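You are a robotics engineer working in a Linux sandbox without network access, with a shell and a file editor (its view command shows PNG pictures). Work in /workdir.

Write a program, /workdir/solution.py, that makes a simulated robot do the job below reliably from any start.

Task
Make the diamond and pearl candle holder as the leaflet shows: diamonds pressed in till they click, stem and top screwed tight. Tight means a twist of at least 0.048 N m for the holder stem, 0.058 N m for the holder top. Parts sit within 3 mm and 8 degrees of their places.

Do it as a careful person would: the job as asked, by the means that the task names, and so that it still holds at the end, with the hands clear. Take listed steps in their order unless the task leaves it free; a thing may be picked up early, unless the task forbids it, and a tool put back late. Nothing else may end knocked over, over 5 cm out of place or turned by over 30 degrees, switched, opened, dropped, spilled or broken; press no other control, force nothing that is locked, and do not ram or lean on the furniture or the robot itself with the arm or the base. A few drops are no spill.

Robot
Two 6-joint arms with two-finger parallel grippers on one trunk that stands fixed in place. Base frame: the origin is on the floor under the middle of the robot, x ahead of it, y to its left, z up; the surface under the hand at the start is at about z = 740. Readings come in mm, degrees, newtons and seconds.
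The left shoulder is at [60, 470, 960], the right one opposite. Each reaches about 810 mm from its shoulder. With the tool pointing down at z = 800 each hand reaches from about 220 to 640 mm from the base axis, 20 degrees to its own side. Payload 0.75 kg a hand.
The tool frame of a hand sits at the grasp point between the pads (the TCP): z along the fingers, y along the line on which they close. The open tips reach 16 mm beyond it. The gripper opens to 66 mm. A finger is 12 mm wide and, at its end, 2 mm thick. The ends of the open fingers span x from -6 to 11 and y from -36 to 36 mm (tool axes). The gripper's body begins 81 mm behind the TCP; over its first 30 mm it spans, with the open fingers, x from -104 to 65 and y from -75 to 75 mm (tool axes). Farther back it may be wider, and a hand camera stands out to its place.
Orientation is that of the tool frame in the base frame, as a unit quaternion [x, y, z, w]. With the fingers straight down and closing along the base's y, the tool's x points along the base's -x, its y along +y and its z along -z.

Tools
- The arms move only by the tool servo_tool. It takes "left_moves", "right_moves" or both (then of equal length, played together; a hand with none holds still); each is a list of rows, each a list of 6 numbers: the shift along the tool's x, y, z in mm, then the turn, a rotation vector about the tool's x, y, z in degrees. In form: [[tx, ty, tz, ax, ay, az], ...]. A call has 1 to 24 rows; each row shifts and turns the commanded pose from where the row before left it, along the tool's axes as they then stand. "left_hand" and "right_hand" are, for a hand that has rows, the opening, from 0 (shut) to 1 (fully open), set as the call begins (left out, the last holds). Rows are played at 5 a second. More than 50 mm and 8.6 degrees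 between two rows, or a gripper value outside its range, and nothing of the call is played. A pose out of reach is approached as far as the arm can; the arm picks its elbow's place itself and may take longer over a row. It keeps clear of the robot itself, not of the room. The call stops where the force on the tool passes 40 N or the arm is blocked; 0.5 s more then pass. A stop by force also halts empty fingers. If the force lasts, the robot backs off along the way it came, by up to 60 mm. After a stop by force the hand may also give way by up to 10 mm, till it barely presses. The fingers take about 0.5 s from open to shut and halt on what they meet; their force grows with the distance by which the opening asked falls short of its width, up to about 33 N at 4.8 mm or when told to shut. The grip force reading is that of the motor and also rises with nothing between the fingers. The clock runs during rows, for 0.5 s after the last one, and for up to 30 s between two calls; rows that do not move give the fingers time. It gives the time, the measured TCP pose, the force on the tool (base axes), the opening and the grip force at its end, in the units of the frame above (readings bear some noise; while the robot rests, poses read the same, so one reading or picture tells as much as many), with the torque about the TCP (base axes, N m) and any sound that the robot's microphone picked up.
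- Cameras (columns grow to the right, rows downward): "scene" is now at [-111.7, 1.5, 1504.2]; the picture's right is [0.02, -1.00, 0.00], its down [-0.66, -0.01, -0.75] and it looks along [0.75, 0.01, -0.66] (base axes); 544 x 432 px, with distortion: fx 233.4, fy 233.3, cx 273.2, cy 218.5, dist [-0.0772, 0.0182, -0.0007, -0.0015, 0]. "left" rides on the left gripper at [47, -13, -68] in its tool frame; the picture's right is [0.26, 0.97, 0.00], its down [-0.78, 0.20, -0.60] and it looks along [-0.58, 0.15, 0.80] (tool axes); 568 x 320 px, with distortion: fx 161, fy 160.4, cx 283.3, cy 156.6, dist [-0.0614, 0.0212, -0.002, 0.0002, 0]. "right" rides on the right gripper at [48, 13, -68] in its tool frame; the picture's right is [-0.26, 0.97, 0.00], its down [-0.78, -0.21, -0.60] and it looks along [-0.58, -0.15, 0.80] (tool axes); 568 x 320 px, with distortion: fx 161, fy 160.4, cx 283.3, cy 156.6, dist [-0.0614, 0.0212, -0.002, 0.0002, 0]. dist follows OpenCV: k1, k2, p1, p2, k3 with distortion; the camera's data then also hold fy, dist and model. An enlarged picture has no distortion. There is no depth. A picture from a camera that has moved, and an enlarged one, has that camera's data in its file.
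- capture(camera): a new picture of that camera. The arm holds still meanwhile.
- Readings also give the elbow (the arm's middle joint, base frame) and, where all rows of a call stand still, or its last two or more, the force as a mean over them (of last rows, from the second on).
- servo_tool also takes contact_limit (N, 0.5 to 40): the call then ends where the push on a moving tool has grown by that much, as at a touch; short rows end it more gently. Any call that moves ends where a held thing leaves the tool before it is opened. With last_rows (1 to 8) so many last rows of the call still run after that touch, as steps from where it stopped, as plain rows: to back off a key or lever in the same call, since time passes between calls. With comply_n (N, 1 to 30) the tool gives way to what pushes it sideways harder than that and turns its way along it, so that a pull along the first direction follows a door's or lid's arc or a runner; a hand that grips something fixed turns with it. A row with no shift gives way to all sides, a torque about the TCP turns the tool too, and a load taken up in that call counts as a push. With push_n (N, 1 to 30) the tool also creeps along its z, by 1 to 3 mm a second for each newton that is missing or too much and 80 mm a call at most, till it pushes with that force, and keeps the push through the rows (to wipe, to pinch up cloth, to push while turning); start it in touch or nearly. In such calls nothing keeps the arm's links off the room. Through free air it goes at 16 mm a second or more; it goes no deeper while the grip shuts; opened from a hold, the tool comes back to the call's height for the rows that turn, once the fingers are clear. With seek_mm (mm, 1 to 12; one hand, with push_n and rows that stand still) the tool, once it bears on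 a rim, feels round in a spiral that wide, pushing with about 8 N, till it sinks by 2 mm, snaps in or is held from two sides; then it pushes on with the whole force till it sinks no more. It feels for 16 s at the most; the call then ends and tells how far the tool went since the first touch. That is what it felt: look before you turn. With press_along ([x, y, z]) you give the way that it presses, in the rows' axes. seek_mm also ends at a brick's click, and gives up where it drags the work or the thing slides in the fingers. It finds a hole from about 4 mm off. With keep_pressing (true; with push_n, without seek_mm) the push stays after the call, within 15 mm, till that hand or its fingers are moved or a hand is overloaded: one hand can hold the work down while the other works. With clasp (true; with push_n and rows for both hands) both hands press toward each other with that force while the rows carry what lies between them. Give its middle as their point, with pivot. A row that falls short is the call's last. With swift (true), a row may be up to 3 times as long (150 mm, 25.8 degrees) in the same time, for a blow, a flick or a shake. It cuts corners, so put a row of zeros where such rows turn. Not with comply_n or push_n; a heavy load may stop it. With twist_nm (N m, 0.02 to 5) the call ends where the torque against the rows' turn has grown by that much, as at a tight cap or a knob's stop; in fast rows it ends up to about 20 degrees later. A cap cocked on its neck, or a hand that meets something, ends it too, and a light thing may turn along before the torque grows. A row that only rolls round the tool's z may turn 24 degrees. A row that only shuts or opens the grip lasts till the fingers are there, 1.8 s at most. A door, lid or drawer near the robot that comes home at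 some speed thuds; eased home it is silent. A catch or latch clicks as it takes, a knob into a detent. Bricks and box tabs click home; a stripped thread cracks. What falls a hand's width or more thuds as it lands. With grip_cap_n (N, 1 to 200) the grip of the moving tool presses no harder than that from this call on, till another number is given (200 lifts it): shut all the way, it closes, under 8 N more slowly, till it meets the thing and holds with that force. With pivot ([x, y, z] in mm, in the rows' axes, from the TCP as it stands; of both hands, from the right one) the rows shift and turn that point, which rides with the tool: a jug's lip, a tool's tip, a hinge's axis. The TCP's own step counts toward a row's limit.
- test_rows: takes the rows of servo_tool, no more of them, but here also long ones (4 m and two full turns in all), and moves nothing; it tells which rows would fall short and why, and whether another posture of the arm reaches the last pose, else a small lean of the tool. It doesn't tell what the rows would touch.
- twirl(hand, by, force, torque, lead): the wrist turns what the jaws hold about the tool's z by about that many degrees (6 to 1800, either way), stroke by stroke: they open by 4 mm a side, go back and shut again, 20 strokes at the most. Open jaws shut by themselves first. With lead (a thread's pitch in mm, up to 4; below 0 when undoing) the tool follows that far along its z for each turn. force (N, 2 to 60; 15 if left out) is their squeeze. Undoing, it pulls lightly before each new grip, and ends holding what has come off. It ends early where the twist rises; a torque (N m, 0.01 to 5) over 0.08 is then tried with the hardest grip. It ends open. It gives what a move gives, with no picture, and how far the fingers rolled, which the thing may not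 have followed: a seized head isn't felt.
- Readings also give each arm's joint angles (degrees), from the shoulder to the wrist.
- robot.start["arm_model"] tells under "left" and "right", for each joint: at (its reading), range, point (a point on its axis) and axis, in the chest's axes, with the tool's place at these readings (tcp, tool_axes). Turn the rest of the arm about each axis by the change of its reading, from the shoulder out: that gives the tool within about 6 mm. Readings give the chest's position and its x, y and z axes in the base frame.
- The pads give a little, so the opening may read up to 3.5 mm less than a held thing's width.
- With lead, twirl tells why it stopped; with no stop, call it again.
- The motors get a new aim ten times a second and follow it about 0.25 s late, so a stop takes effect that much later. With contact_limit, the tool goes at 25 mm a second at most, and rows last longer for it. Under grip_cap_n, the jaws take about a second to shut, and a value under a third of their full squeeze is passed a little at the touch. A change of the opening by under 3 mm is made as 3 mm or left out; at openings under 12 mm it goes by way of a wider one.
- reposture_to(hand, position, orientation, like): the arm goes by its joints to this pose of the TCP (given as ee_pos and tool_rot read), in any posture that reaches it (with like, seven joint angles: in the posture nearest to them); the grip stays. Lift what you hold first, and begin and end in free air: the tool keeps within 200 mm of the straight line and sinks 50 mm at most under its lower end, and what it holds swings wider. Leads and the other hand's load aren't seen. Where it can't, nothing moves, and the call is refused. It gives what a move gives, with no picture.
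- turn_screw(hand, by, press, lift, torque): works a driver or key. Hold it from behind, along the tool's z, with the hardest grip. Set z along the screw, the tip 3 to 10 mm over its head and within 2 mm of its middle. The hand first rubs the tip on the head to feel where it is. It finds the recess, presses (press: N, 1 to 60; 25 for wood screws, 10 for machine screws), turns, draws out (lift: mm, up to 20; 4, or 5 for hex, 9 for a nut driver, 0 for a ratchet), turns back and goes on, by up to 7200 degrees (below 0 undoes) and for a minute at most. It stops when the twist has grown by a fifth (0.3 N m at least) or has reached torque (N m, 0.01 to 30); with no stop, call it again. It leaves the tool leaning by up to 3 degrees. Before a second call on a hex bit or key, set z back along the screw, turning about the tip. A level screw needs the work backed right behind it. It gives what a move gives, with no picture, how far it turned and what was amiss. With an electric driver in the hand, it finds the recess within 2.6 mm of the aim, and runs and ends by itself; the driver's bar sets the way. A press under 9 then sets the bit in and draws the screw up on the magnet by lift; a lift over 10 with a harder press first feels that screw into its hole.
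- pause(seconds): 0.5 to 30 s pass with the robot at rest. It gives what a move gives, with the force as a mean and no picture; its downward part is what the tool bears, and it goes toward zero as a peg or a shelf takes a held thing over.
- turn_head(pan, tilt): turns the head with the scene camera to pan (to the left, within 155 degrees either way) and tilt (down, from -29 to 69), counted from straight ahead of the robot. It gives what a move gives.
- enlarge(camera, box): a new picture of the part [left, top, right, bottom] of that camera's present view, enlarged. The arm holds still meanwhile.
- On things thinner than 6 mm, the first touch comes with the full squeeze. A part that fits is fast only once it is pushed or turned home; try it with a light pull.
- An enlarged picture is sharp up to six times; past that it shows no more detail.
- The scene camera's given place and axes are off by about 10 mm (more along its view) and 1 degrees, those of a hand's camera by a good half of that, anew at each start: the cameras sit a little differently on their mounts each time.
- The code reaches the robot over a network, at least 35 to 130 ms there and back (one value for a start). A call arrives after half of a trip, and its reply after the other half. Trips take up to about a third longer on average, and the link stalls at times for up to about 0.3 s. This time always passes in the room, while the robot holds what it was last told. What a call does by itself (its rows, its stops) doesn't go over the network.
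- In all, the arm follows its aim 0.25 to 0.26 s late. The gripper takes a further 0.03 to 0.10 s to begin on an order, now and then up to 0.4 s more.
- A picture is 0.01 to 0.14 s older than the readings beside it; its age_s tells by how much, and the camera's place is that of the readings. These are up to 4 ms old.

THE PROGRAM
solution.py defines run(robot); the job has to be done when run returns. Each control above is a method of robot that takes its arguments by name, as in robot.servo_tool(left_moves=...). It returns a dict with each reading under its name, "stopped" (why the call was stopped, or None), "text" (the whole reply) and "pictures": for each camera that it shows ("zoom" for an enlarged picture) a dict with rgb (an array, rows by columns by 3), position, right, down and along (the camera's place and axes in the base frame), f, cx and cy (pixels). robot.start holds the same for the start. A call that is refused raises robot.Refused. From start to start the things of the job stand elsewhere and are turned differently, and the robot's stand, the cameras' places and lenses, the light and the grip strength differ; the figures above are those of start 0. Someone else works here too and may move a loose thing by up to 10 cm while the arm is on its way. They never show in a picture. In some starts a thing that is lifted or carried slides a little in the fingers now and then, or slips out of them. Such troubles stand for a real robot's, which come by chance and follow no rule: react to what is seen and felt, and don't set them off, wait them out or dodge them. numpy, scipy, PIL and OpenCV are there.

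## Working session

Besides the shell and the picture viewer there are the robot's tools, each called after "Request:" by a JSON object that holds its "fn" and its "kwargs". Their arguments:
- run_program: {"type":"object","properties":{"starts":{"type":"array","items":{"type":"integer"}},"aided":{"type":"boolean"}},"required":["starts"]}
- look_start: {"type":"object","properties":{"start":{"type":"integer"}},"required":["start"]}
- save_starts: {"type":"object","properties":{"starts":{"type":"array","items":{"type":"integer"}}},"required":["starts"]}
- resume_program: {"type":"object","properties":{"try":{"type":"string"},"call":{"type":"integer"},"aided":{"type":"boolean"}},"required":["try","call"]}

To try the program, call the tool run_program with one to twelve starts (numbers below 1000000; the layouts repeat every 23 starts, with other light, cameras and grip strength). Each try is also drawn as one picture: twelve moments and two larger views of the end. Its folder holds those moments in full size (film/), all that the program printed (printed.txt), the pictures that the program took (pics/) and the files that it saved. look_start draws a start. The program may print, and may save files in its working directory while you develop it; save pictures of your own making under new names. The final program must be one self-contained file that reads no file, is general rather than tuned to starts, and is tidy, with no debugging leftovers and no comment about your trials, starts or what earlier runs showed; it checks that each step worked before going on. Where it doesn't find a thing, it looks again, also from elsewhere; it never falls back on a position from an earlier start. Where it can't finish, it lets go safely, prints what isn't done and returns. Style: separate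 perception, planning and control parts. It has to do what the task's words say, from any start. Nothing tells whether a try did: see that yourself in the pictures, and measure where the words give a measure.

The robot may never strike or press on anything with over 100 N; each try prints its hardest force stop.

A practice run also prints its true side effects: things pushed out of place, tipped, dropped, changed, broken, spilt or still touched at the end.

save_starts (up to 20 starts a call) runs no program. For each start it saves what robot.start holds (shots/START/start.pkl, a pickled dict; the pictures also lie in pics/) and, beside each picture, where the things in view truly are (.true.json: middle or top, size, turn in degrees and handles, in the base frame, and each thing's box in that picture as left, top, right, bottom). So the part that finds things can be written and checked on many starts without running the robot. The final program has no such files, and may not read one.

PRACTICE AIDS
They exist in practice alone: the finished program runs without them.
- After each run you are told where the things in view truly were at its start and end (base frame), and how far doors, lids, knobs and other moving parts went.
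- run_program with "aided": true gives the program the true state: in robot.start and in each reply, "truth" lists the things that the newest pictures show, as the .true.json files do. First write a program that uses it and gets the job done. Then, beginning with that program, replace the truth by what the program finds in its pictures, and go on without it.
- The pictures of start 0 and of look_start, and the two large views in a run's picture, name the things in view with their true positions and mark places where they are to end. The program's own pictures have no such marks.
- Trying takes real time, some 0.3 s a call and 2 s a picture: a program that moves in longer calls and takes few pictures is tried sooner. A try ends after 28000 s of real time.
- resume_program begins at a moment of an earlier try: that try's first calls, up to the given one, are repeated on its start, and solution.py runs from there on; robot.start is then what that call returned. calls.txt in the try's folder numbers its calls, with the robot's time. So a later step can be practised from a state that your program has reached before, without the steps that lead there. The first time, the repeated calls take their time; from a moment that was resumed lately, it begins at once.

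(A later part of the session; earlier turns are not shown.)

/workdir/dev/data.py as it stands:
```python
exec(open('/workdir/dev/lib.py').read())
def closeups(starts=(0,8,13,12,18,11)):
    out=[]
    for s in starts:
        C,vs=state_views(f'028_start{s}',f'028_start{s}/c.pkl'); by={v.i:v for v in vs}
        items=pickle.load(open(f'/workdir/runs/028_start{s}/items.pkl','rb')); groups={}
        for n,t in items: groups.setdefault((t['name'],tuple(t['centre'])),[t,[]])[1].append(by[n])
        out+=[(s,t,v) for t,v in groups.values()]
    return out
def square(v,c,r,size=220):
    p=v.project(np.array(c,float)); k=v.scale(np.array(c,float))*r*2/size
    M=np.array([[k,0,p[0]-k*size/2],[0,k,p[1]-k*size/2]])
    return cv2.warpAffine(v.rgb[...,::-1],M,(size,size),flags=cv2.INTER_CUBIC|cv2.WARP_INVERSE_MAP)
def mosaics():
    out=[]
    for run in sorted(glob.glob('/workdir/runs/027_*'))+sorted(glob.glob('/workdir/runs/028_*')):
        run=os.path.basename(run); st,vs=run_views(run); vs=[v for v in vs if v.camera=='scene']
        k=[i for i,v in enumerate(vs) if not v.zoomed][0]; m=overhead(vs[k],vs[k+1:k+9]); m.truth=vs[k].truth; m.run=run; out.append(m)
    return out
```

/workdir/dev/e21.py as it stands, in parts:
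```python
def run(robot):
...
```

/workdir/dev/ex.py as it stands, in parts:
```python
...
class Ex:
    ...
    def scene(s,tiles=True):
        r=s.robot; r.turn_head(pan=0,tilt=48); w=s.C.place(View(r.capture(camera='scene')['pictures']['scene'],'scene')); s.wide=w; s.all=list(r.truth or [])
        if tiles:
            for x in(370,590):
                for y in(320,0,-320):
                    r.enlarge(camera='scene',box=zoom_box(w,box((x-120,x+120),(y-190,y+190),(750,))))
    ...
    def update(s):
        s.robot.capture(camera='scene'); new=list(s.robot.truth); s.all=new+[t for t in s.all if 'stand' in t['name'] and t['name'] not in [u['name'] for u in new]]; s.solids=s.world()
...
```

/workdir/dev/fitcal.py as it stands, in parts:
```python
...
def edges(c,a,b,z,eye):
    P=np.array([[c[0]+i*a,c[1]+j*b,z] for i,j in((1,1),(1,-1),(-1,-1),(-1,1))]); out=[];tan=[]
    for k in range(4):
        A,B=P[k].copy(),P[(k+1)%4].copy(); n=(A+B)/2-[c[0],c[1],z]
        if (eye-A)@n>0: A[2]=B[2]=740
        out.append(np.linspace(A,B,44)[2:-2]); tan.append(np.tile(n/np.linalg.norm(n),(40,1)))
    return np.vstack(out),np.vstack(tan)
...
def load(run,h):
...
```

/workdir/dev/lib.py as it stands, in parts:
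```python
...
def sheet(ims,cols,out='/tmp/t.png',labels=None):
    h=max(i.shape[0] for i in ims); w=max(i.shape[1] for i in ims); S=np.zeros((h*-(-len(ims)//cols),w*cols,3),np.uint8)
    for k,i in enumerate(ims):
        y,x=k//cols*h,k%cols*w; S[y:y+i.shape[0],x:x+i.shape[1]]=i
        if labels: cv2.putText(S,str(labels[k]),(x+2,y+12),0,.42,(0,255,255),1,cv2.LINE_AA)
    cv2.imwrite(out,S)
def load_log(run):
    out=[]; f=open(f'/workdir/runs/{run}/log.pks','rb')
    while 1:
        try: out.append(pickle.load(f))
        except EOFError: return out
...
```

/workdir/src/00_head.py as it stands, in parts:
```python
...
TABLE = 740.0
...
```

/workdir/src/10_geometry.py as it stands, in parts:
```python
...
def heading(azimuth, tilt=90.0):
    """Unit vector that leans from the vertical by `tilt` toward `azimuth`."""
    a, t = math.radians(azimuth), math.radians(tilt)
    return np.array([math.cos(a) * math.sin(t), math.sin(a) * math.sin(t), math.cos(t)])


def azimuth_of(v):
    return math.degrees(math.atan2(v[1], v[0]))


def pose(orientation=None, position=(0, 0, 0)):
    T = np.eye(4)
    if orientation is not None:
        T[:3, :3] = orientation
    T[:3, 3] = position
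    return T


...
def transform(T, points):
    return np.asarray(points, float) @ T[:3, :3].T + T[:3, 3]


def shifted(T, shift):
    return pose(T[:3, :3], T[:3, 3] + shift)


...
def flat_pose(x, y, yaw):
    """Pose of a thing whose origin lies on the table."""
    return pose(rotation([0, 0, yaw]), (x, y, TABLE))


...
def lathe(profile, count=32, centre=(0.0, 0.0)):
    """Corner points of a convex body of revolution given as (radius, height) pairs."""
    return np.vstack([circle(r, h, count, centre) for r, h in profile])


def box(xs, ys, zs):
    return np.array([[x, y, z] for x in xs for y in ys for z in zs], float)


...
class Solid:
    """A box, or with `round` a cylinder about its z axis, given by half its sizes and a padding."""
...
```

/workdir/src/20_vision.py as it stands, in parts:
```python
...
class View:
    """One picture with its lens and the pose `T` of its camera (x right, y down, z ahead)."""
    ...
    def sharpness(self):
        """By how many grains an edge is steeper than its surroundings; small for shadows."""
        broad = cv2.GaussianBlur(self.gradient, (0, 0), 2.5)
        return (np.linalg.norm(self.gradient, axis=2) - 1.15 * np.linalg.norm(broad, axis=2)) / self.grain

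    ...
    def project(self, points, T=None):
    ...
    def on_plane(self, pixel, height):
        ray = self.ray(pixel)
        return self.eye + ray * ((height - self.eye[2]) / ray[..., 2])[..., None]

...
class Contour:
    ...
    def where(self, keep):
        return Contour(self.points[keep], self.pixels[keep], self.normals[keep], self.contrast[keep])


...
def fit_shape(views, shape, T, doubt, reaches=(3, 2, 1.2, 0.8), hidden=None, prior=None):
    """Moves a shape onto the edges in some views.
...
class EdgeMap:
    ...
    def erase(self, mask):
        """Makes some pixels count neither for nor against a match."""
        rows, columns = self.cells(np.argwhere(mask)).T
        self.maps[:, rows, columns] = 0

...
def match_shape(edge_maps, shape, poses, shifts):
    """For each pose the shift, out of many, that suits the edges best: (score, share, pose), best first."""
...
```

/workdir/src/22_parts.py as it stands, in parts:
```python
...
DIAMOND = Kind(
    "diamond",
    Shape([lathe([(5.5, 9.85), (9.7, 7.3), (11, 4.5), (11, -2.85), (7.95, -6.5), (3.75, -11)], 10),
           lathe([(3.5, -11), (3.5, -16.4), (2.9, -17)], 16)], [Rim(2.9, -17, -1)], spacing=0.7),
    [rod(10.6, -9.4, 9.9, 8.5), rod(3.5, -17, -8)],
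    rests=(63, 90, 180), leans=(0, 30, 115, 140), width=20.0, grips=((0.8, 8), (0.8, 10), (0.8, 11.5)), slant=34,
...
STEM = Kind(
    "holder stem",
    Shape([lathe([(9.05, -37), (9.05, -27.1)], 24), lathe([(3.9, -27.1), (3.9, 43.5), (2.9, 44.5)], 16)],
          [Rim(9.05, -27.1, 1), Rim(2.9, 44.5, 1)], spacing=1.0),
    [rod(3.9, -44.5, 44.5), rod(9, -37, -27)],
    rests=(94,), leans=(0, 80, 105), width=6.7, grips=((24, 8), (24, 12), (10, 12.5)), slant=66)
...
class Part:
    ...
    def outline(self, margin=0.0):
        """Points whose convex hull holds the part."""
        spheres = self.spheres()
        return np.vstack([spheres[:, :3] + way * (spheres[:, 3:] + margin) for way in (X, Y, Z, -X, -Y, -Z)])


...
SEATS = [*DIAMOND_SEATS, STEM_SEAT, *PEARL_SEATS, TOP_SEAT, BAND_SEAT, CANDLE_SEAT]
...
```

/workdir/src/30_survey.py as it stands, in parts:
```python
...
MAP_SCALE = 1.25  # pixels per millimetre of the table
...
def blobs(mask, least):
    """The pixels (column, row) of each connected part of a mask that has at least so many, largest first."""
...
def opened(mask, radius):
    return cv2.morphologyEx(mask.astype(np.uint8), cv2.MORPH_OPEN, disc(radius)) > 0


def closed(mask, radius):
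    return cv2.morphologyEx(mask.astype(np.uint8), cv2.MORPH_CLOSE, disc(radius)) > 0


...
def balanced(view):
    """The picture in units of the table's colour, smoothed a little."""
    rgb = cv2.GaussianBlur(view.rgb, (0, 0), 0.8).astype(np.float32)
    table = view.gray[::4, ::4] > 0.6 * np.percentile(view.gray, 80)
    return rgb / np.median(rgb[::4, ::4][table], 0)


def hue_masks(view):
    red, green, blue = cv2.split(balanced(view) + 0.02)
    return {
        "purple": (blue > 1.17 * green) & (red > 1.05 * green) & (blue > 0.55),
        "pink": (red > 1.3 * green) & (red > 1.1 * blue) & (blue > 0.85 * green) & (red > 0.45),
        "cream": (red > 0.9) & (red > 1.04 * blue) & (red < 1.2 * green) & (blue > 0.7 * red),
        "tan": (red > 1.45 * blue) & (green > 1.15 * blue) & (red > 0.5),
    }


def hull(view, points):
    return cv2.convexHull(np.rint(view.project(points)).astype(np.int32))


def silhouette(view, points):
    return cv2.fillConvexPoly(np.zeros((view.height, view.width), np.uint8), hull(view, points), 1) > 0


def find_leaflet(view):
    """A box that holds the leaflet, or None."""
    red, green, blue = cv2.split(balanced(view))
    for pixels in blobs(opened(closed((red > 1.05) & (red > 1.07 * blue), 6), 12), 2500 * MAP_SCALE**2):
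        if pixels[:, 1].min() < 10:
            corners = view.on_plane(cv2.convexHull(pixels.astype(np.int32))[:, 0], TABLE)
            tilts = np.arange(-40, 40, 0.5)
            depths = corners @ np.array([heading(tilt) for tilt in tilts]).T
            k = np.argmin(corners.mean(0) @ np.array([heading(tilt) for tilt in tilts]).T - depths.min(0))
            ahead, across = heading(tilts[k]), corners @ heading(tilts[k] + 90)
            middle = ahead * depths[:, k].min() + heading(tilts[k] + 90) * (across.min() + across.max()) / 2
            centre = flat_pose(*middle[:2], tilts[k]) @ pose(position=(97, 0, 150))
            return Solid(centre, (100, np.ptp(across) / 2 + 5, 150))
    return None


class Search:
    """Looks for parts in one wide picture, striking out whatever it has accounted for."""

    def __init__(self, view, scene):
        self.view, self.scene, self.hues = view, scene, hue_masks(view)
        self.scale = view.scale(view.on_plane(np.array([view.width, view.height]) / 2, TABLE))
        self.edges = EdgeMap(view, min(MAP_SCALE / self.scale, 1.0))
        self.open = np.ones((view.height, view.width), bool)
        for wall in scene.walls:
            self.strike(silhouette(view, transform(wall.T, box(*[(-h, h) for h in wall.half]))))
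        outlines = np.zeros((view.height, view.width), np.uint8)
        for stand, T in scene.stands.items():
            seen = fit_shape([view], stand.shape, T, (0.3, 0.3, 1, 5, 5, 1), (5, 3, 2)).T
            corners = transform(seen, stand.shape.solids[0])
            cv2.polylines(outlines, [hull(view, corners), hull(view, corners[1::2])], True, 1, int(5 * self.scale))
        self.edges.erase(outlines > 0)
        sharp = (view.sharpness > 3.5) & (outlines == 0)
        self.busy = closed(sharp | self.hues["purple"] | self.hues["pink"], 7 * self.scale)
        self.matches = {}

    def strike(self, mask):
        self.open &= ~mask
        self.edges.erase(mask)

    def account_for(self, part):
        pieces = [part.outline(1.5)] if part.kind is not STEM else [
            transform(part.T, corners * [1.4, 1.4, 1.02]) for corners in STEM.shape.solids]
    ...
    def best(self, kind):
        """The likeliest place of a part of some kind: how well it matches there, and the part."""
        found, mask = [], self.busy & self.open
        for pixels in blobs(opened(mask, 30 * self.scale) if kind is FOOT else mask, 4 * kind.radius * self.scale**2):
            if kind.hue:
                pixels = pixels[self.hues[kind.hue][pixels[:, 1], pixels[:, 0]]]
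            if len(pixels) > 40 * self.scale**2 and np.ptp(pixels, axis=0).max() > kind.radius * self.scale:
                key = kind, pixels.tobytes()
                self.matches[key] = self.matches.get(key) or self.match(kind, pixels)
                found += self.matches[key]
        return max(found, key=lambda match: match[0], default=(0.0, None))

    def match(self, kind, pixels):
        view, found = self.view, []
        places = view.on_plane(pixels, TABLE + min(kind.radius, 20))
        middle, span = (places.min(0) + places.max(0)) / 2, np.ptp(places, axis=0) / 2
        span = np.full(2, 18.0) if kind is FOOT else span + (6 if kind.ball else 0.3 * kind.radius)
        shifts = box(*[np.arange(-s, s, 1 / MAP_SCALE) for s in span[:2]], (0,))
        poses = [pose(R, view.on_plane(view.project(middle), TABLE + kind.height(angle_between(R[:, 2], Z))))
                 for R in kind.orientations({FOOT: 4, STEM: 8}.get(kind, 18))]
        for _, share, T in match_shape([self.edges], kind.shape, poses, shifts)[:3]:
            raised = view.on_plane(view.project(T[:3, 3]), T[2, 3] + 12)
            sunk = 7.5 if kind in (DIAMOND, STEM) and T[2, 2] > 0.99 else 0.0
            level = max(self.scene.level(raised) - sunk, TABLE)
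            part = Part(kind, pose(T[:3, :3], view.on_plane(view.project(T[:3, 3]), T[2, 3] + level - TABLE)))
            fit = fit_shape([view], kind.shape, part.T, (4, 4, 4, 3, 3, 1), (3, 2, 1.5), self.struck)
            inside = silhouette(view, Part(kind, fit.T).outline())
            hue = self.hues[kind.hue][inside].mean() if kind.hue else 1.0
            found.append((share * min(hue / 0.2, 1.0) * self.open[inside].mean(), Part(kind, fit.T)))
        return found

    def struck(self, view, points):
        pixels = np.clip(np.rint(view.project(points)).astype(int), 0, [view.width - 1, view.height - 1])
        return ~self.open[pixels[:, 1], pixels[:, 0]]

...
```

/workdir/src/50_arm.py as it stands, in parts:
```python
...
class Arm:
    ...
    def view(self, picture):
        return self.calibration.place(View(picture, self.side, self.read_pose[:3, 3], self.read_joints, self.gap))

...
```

View /tmp/t.png

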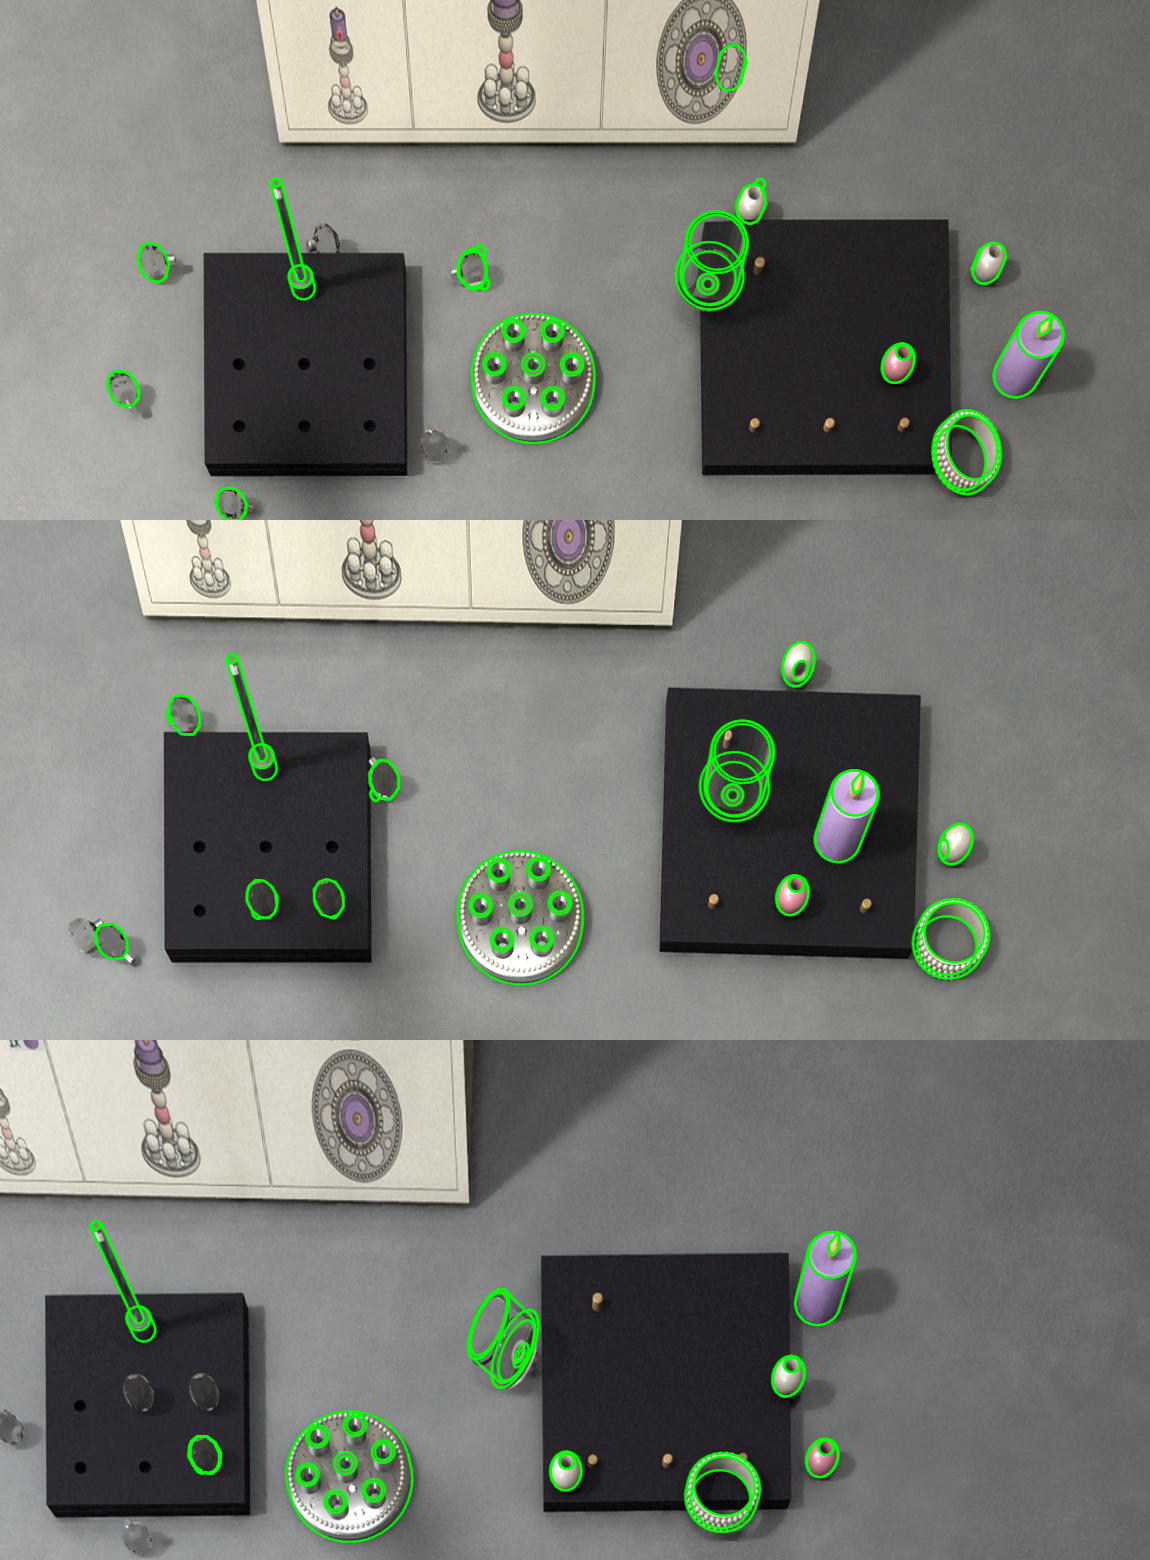

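```bash
cd /workdir; python3 - <<'E'
p='/workdir/src/30_survey.py'; s=open(p).read()
s=s.replace('''"cream": (red > 0.9) & (red > 1.04 * blue) & (red < 1.2 * green) & (blue > 0.7 * red),''','''"cream": (red > np.where(red > 1.04 * blue, 0.9, 1.2)) & (red < 1.2 * green) & (blue > 0.7 * red),''')
s=s.replace('''    red, green, blue = cv2.split(balanced(view))
    for pixels in blobs(opened(closed((red > 1.05) & (red > 1.07 * blue), 6), 12), 2500 * MAP_SCALE**2):
''','''    red, _, blue = cv2.split(balanced(view))
    paper = red > np.where(red > 1.07 * blue, 1.05, 1.4)
    for pixels in blobs(opened(closed(paper, 6), 12), 2500 * MAP_SCALE**2):
''')
s=s.replace('''        self.open &= ~mask
        self.edges.erase(mask)
''','''        self.open &= ~mask
        self.edges.erase(mask)
        self.matches = {key: found for key, found in self.matches.items()
                        if not any(mask[inside].any() for _, _, inside in found)}
''').replace('''        self.matches = {}
''','').replace('''        self.open = np.ones((view.height, view.width), bool)
''','''        self.open, self.matches = np.ones((view.height, view.width), bool), {}
''').replace("view.sharpness > 3.5","view.sharpness > 2.5")
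s=s.replace("return max(found, key=lambda match: match[0], default=(0.0, None))","return max(found, key=lambda match: match[0], default=(0.0, None))[:2]")
a=s.index("        for _, share, T in match_shape"); b=s.index("    def struck")
s=s[:a]+'''        matches = match_shape([self.edges], kind.shape, poses, shifts)
        for _, share, T in matches[:2] + [match for match in matches[2:] if match[2][2, 2] > 0.99][:1]:
            pixel, upright = view.project(T[:3, 3]), T[2, 2] > 0.99
            level = self.scene.level(view.on_plane(pixel, T[2, 3] + 12))
            if upright and kind in (DIAMOND, STEM):
                level, share = max(level - 7.5, TABLE), share * (1.5 if kind is STEM and level > TABLE else 1)
            T = pose(T[:3, :3], view.on_plane(pixel, T[2, 3] + level - TABLE))
            part = Part(kind, fit_shape([view], kind.shape, T, (3, 3, 3, 3, 3, 0.5), (3, 2, 1.5), self.struck).T)
            inside = np.nonzero(silhouette(view, part.outline()))
            if len(inside[0]):
                hue = self.hues[kind.hue][inside].mean() / (0.6 if kind.ball else 0.2) if kind.hue else 1.0
                found.append((share * min(hue, 1.0) * self.open[inside].mean(), part, inside))
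        return found

'''+s[b:]
open(p,'w').write(s)
E
time python3 dev/t15.py
```

```text
0 start0 13.4s foot19 13 ca43 pi50 pe32 to32 st48 wh58 wh57 di37 di34 di31 di25 di25 di16 | next 12 1 pegs 3
1 start1 21.6s foot19 13 ca47 pi54 pe31 to29 st60 wh58 wh54 di36 di34 di29 di20 di17 di15!292 | next 14 25 pegs 1
2 start10 23.6s foot25 13 ca49 pi40 pe32 to41 st59 wh61 wh47 di36 di35 di35 di26 di32 di24 | next 13 12 pegs 3
3 start11 30.0s foot22 13 ca46 pi38 pe27 to23 st50 wh59 wh37 di33 di33!13 di32 di28 di27 di21 | next 14 13 pegs 3
4 start13 8.8s foot22 13 ca50 pi47 pe26 to37 st46 wh59 wh42 di30 di24 di24 di21 di21 di21 | next 15 0 pegs 4
5 start16 9.2s foot23 12 ca51 pi44 pe21 to27 st57 wh60 wh58 di31 di31 di28 di28 di21 | next 8 0 pegs 3
6 start18 22.0s foot19 13 ca57 pi59 pe27 to32 st57 wh41 wh38 di31 di28 di28 di24 di21 di17 | next 11 7 pegs 2
7 start4 25.1s foot18 13 ca55 pi30 pe24 to33 st59 wh59 wh58 di27 di28 di27 di20 di18 di11!301 | next 10 0 pegs 3
8 start5 10.6s foot24 13 ca53 pi47 pe29 to36 st52 wh54 wh37 di33 di33 di31!13 di30 di22 di22 | next 14 30 pegs 4
9 start6 18.5s foot21 13 ca47 pi55 pe30 to37 st53 wh59 wh54 di29 di27 di25!17 di23 di22!13 di20 | next 10 6 pegs 3
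10 start0 13.8s foot21 13 ca44 pi52 pe34 to34 st47 wh58 wh58 di38 di31 di29 di26 di24 di18 | next 10 0 pegs 3
11 start11 31.4s foot19 13 ca42!12 pi37 pe30 to24!47 st36 wh54 wh22!450 di36 di33 di32!452 di32 di26 di24!234 | next 20 6 pegs 2
12 start12 10.9s foot20 13 ca52!13 pi37!12 pe31!280 to37 st57 wh58 wh40 di31 di30 di27 di26 di26 di23 | next 21 28 pegs 3
13 start13 8.5s foot23 13 ca52 pi46 pe26!13 to36 st44 wh59 wh46 di28 di26 di22!14 di22 di21 di19 | next 14 0 pegs 4
14 start18 24.4s foot16 13 ca55 pi60 pe26 to33 st30!51 wh41 wh39 di32 di30 di26 di23 di23 di21 | next 14 2 pegs 2
15 start8 26.7s foot18 13 ca50 pi54 pe22!12 to33 st60 wh42 wh30!109 di27 di25!235 di22 di19 di18 di18 | next 14 24 pegs 4
real	5m6.332s
user	5m5.125s
sys	0m4.215s
```

```bash
cd /workdir; cat > /tmp/a.py <<'E'
exec(open('/workdir/dev/data.py').read())
M=[]
for d in pickle.load(open('/tmp/mos.pkl','rb')):
    v=View.__new__(View); v.__dict__.update(d); M.append(v)
ims=[]
for i,m in enumerate(M):
    lf=find_leaflet(m); b=balanced(m)
    print(i,m.run,lf and (lf.T[:2,3].round(),round(azimuth_of(lf.T[:3,0])),round(lf.half[1])),'grain',round(m.grain,2),'p99.5 sharp',np.percentile(m.sharpness[550:],[99,99.9]).round(1))
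    if i in(11,15,14,12):
        im=m.rgb[...,::-1].copy(); red,_,blue=cv2.split(b); paper=red>np.where(red>1.07*blue,1.05,1.4); im[paper]=(im[paper]*.5+[0,0,120]).astype(np.uint8)
        if lf: cv2.polylines(im,[hull(m,transform(lf.T,box(*[(-h,h) for h in lf.half])))],True,(0,255,0),3)
        ims.append(cv2.resize(im,None,fx=.45,fy=.45,interpolation=cv2.INTER_AREA))
sheet(ims,2)
E
python3 /tmp/a.py
```

```text
0 027_start0 (array([782.,  67.]), 4, 234) grain 0.44 p99.5 sharp [ 2.3 10.7]
1 027_start1 (array([ 808., -107.]), -5, 184) grain 0.64 p99.5 sharp [2.3 3. ]
2 027_start10 (array([834.,  41.]), 2, 223) grain 0.5 p99.5 sharp [ 2.6 25.7]
3 027_start11 (array([771., 283.]), -1, 234) grain 0.59 p99.5 sharp [2.6 8.9]
4 027_start13 (array([819., 147.]), -8, 229) grain 0.27 p99.5 sharp [ 1.9 19.1]
5 027_start16 (array([ 863., -180.]), 6, 220) grain 0.35 p99.5 sharp [1.9 2.5]
6 027_start18 (array([817., 109.]), -1, 229) grain 0.57 p99.5 sharp [2.4 3.2]
7 027_start4 (array([876.,  73.]), 6, 125) grain 0.64 p99.5 sharp [ 2.5 14.4]
8 027_start5 (array([781.,  -8.]), 7, 176) grain 0.3 p99.5 sharp [2.1 9. ]
9 027_start6 (array([823., -35.]), 4, 227) grain 0.5 p99.5 sharp [2.3 2.9]
10 028_start0 (array([783.,  67.]), 5, 234) grain 0.44 p99.5 sharp [ 2.4 12.4]
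11 028_start11 (array([771., 282.]), -2, 234) grain 0.6 p99.5 sharp [2.6 8.5]
12 028_start12 (array([782.,  89.]), 1, 174) grain 0.34 p99.5 sharp [2.2 8.1]
13 028_start13 (array([819., 147.]), -8, 229) grain 0.27 p99.5 sharp [ 2.  20.1]
14 028_start18 (array([817., 109.]), -1, 229) grain 0.58 p99.5 sharp [2.4 3.2]
15 028_start8 (array([784.,  54.]), 0, 176) grain 0.6 p99.5 sharp [2.6 3.4]
```

View /tmp/t.png

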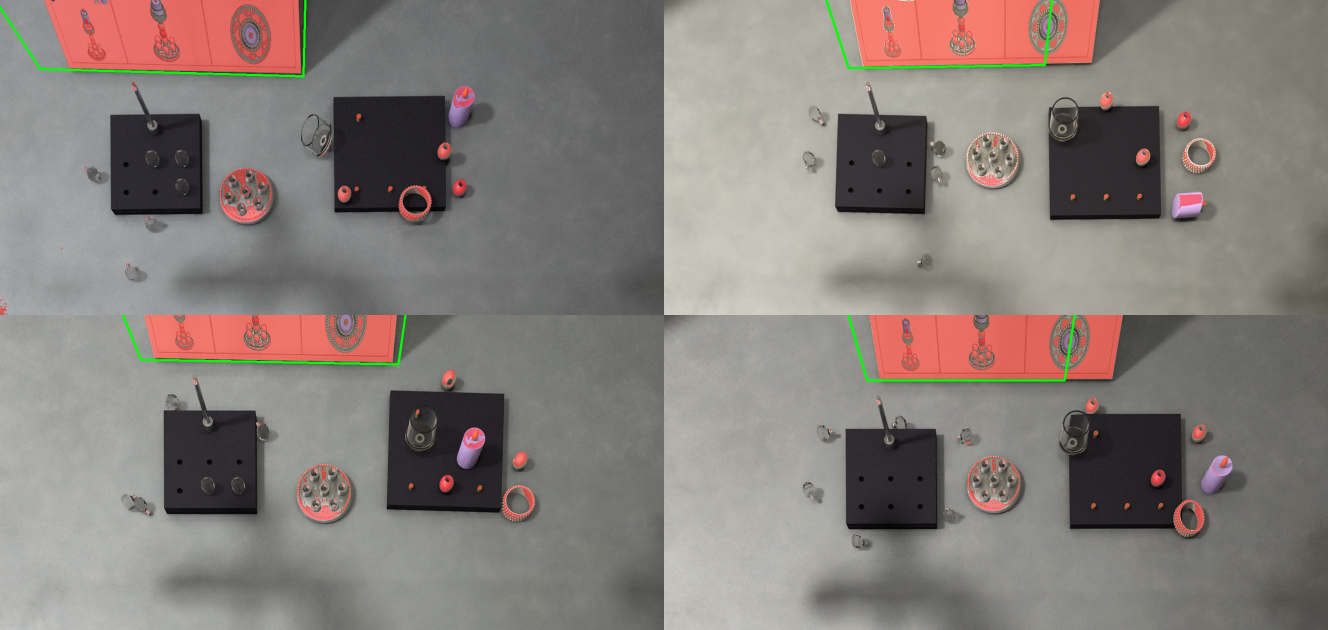

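```bash
cd /workdir; python3 - <<'E'
p='/workdir/src/30_survey.py'; s=open(p).read()
a=s.index("def find_leaflet"); b=s.index("class Search")
s=s[:a]+'''def find_leaflet(view):
    """A box that holds the leaflet, or None."""
    red, _, blue = cv2.split(balanced(view))
    paper = opened(closed(red > np.where(red > 1.07 * blue, 1.05, 1.4), 6), 9)
    pieces = [pixels for pixels in blobs(paper, 900 * MAP_SCALE**2) if pixels[:, 1].min() < 10]
    if not pieces:
        return None
    corners = view.on_plane(cv2.convexHull(np.vstack(pieces).astype(np.int32))[:, 0], TABLE)
    yaw = min(np.arange(-40, 40, 0.5), key=lambda yaw: (corners.mean(0) - corners).dot(heading(yaw)).max())
    depth, across = corners @ heading(yaw), corners @ heading(yaw + 90)
    edge = across[depth < depth.min() + 25]
    middle = heading(yaw) * (depth.min() + 97) + heading(yaw + 90) * (edge.min() + edge.max()) / 2
    return Solid(shifted(flat_pose(*middle[:2], yaw), Z * 150), (100, np.ptp(edge) / 2 + 12, 150))


'''+s[b:]
s=s.replace("view.sharpness > 2.5","view.sharpness > 3.6").replace('self.hues["pink"], 7 * self.scale)','self.hues["pink"], 9 * self.scale)').replace("4 * kind.radius * self.scale**2","3 * kind.radius * self.scale**2")
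open(p,'w').write(s)
E
python3 /tmp/a.py | cut -c1-60 | awk '{print $1,$3,$4,$5,$6,$7,$8}' | tr '\n' ';'; echo; (python3 dev/t15.py 0 1 2 3 4 5 6 7 > /tmp/o1 & python3 dev/t15.py 8 9 10 11 12 13 14 15 > /tmp/o2; wait); cat /tmp/o1 /tmp/o2
```

```text
0 (array([782., 64.]), 4, 225) grain 0.44;1 (array([ 805., -150.]), -5, 227) grain;2 (array([834., 39.]), 2, 221) grain 0.5;3 (array([771., 262.]), -1, 220) grain 0.59;4 (array([818., 140.]), -8, 229) grain 0.27;5 (array([ 863., -182.]), 6, 226) grain;6 (array([817., 103.]), -1, 225) grain 0.57;7 (array([876., 68.]), 6, 133) grain 0.64;8 (array([788., -56.]), 7, 225) grain 0.3;9 (array([823., -34.]), 4, 225) grain 0.5;10 (array([783., 65.]), 5, 225) grain 0.44;11 (array([771., 262.]), -2, 221) grain 0.6;12 (array([783., 35.]), 1, 218) grain 0.34;13 (array([818., 140.]), -8, 229) grain 0.27;14 (array([817., 103.]), -1, 225) grain 0.58;15 (array([784., 0.]), 0, 221) grain 0.6;
0 start0 5.5s foot19 13 ca43 pi50 pe32 to31 st50 wh58 wh57 di33 di27 di26 di25 di24 di19 | next 12 0 pegs 3
1 start1 6.7s foot20 13 ca47 pi54 pe31 to31 st47 wh59 wh54 di35 di35 di30 di19 di19 di19 | next 8 0 pegs 1
2 start10 8.5s foot25 13 ca49 pi40 pe32 to40 st62 wh61 wh47 di35 di33 di27 di24 di24 di23 | next 12 26 pegs 3
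3 start11 6.8s foot21 13 ca46 pi38 pe27 to24 st50 wh59 wh37 di33 di33 di33!14 di31 di28 di21 | next 13 9 pegs 3
4 start13 7.7s foot22 13 ca50 pi47 pe26 to36 st54 wh59 wh42 di30 di26 di24 di22 di21 di21 | next 15 0 pegs 4
5 start16 6.6s foot22 12 ca51 pi44 pe21 to28 st55 wh60 wh58 di32 di31 di30 di29 di22 | next 9 0 pegs 3
6 start18 6.4s foot18 13 ca57 pi59 pe27 to33 st62 wh40 wh36 di31 di29 di26 di21 di18 di22 | next 11 0 pegs 2
7 start4 8.6s foot18 13 ca55 pi31 pe25 to33 st53 wh59 wh58 di28 di27 di26 di19!14 di19 di16 | next 10 5 pegs 4
8 start5 7.3s foot22 13 ca53 pi47 pe29 to37 st59 wh54 wh37 di35 di33 di31!13 di30 di21 di21 | next 14 0 pegs 4
9 start6 7.1s foot21 13 ca47 pi55 pe30 to37 st53 wh59 wh54 di31 di29 di25 di23!19 di20!13 di20 | next 10 0 pegs 3
10 start0 5.5s foot20 13 ca44 pi52 pe34 to34 st47 wh58 wh58 di38 di31 di29 di26 di24 di18 | next 11 0 pegs 3
11 start11 9.7s foot18 13 ca42 pi37 pe30 to21 st50 wh59 wh36 di35 di33 di29 di27 di17!19 di12!51 | next 5 5 pegs 3
12 start12 7.0s foot20 13 ca52!13 pi37!12 pe30 to37 st57 wh58 wh39 di32 di31 di27 di27 di23 di20 | next 8 0 pegs 3
13 start13 8.0s foot20 13 ca52 pi46 pe26 to36 st51 wh59 wh46 di28 di24 di22 di21!14 di20 di20 | next 14 0 pegs 4
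14 start18 6.2s foot17 12 ca55 pi60 pe26 to34 st59 wh40 wh39 di32 di30 di27 di23 di23 | next 7 0 pegs 2
15 start8 7.5s foot18 13 ca50 pi54 pe22!12 to33 st57 wh42 wh28!14 di28 di22 di19 di18 di18 di15!15 | next 13 1 pegs 4
```

```bash
cd /workdir
cat > /tmp/a.py <<'E'
exec(open('/workdir/dev/lib.py').read())
n=0
for run in('015_start3','016_start3','017_start3','021_start3'):
    for a,kw,r in load_log(run):
        if isinstance(r,dict) and (('heard' in r.get('text','') and n<2) or (r.get('stopped') and run[:3]=='021' and n<3)):
            n+=1; print(run,[k for k in r if 'left' not in k and 'right' not in k],r['stopped'],[l for l in r['text'].split('\n') if not l.startswith(('left','right','chest','head'))], {k:v for k,v in r.items() if 'heard' in k})
E
python3 /tmp/a.py | cut -c1-900
```

```text
017_start3 ['stopped', 'text', 'time', 'chest position', 'chest axes', 'head pan, tilt', 'heard', 'stops so far', 'truth', 'pictures'] None ['time: 224.8', 'heard: snap', 'stops so far: 1, the hardest at 40 N'] {'heard': 'snap'}
021_start3 ['stopped', 'text', 'time', 'chest position', 'chest axes', 'head pan, tilt', 'stops so far', 'truth', 'pictures'] stopped in row 3 (left hand): the torque grew by the amount asked; the commanded pose is now the measured one ['time: 349.1', 'stops so far: 1, the hardest at 40 N', 'stopped in row 3 (left hand): the torque grew by the amount asked; the commanded pose is now the measured one'] {}
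021_start3 ['stopped', 'text', 'time', 'chest position', 'chest axes', 'head pan, tilt', 'stops so far', 'truth', 'pictures'] stopped in row 4 (left hand): the torque grew by the amount asked; the commanded pose is now the measured one ['time: 358.6', 'stops so far: 1, the hardest at 40 N', 'stopped in row 4 (left hand): the torque grew by the amount asked; the commanded pose is now the measured one'] {}
```

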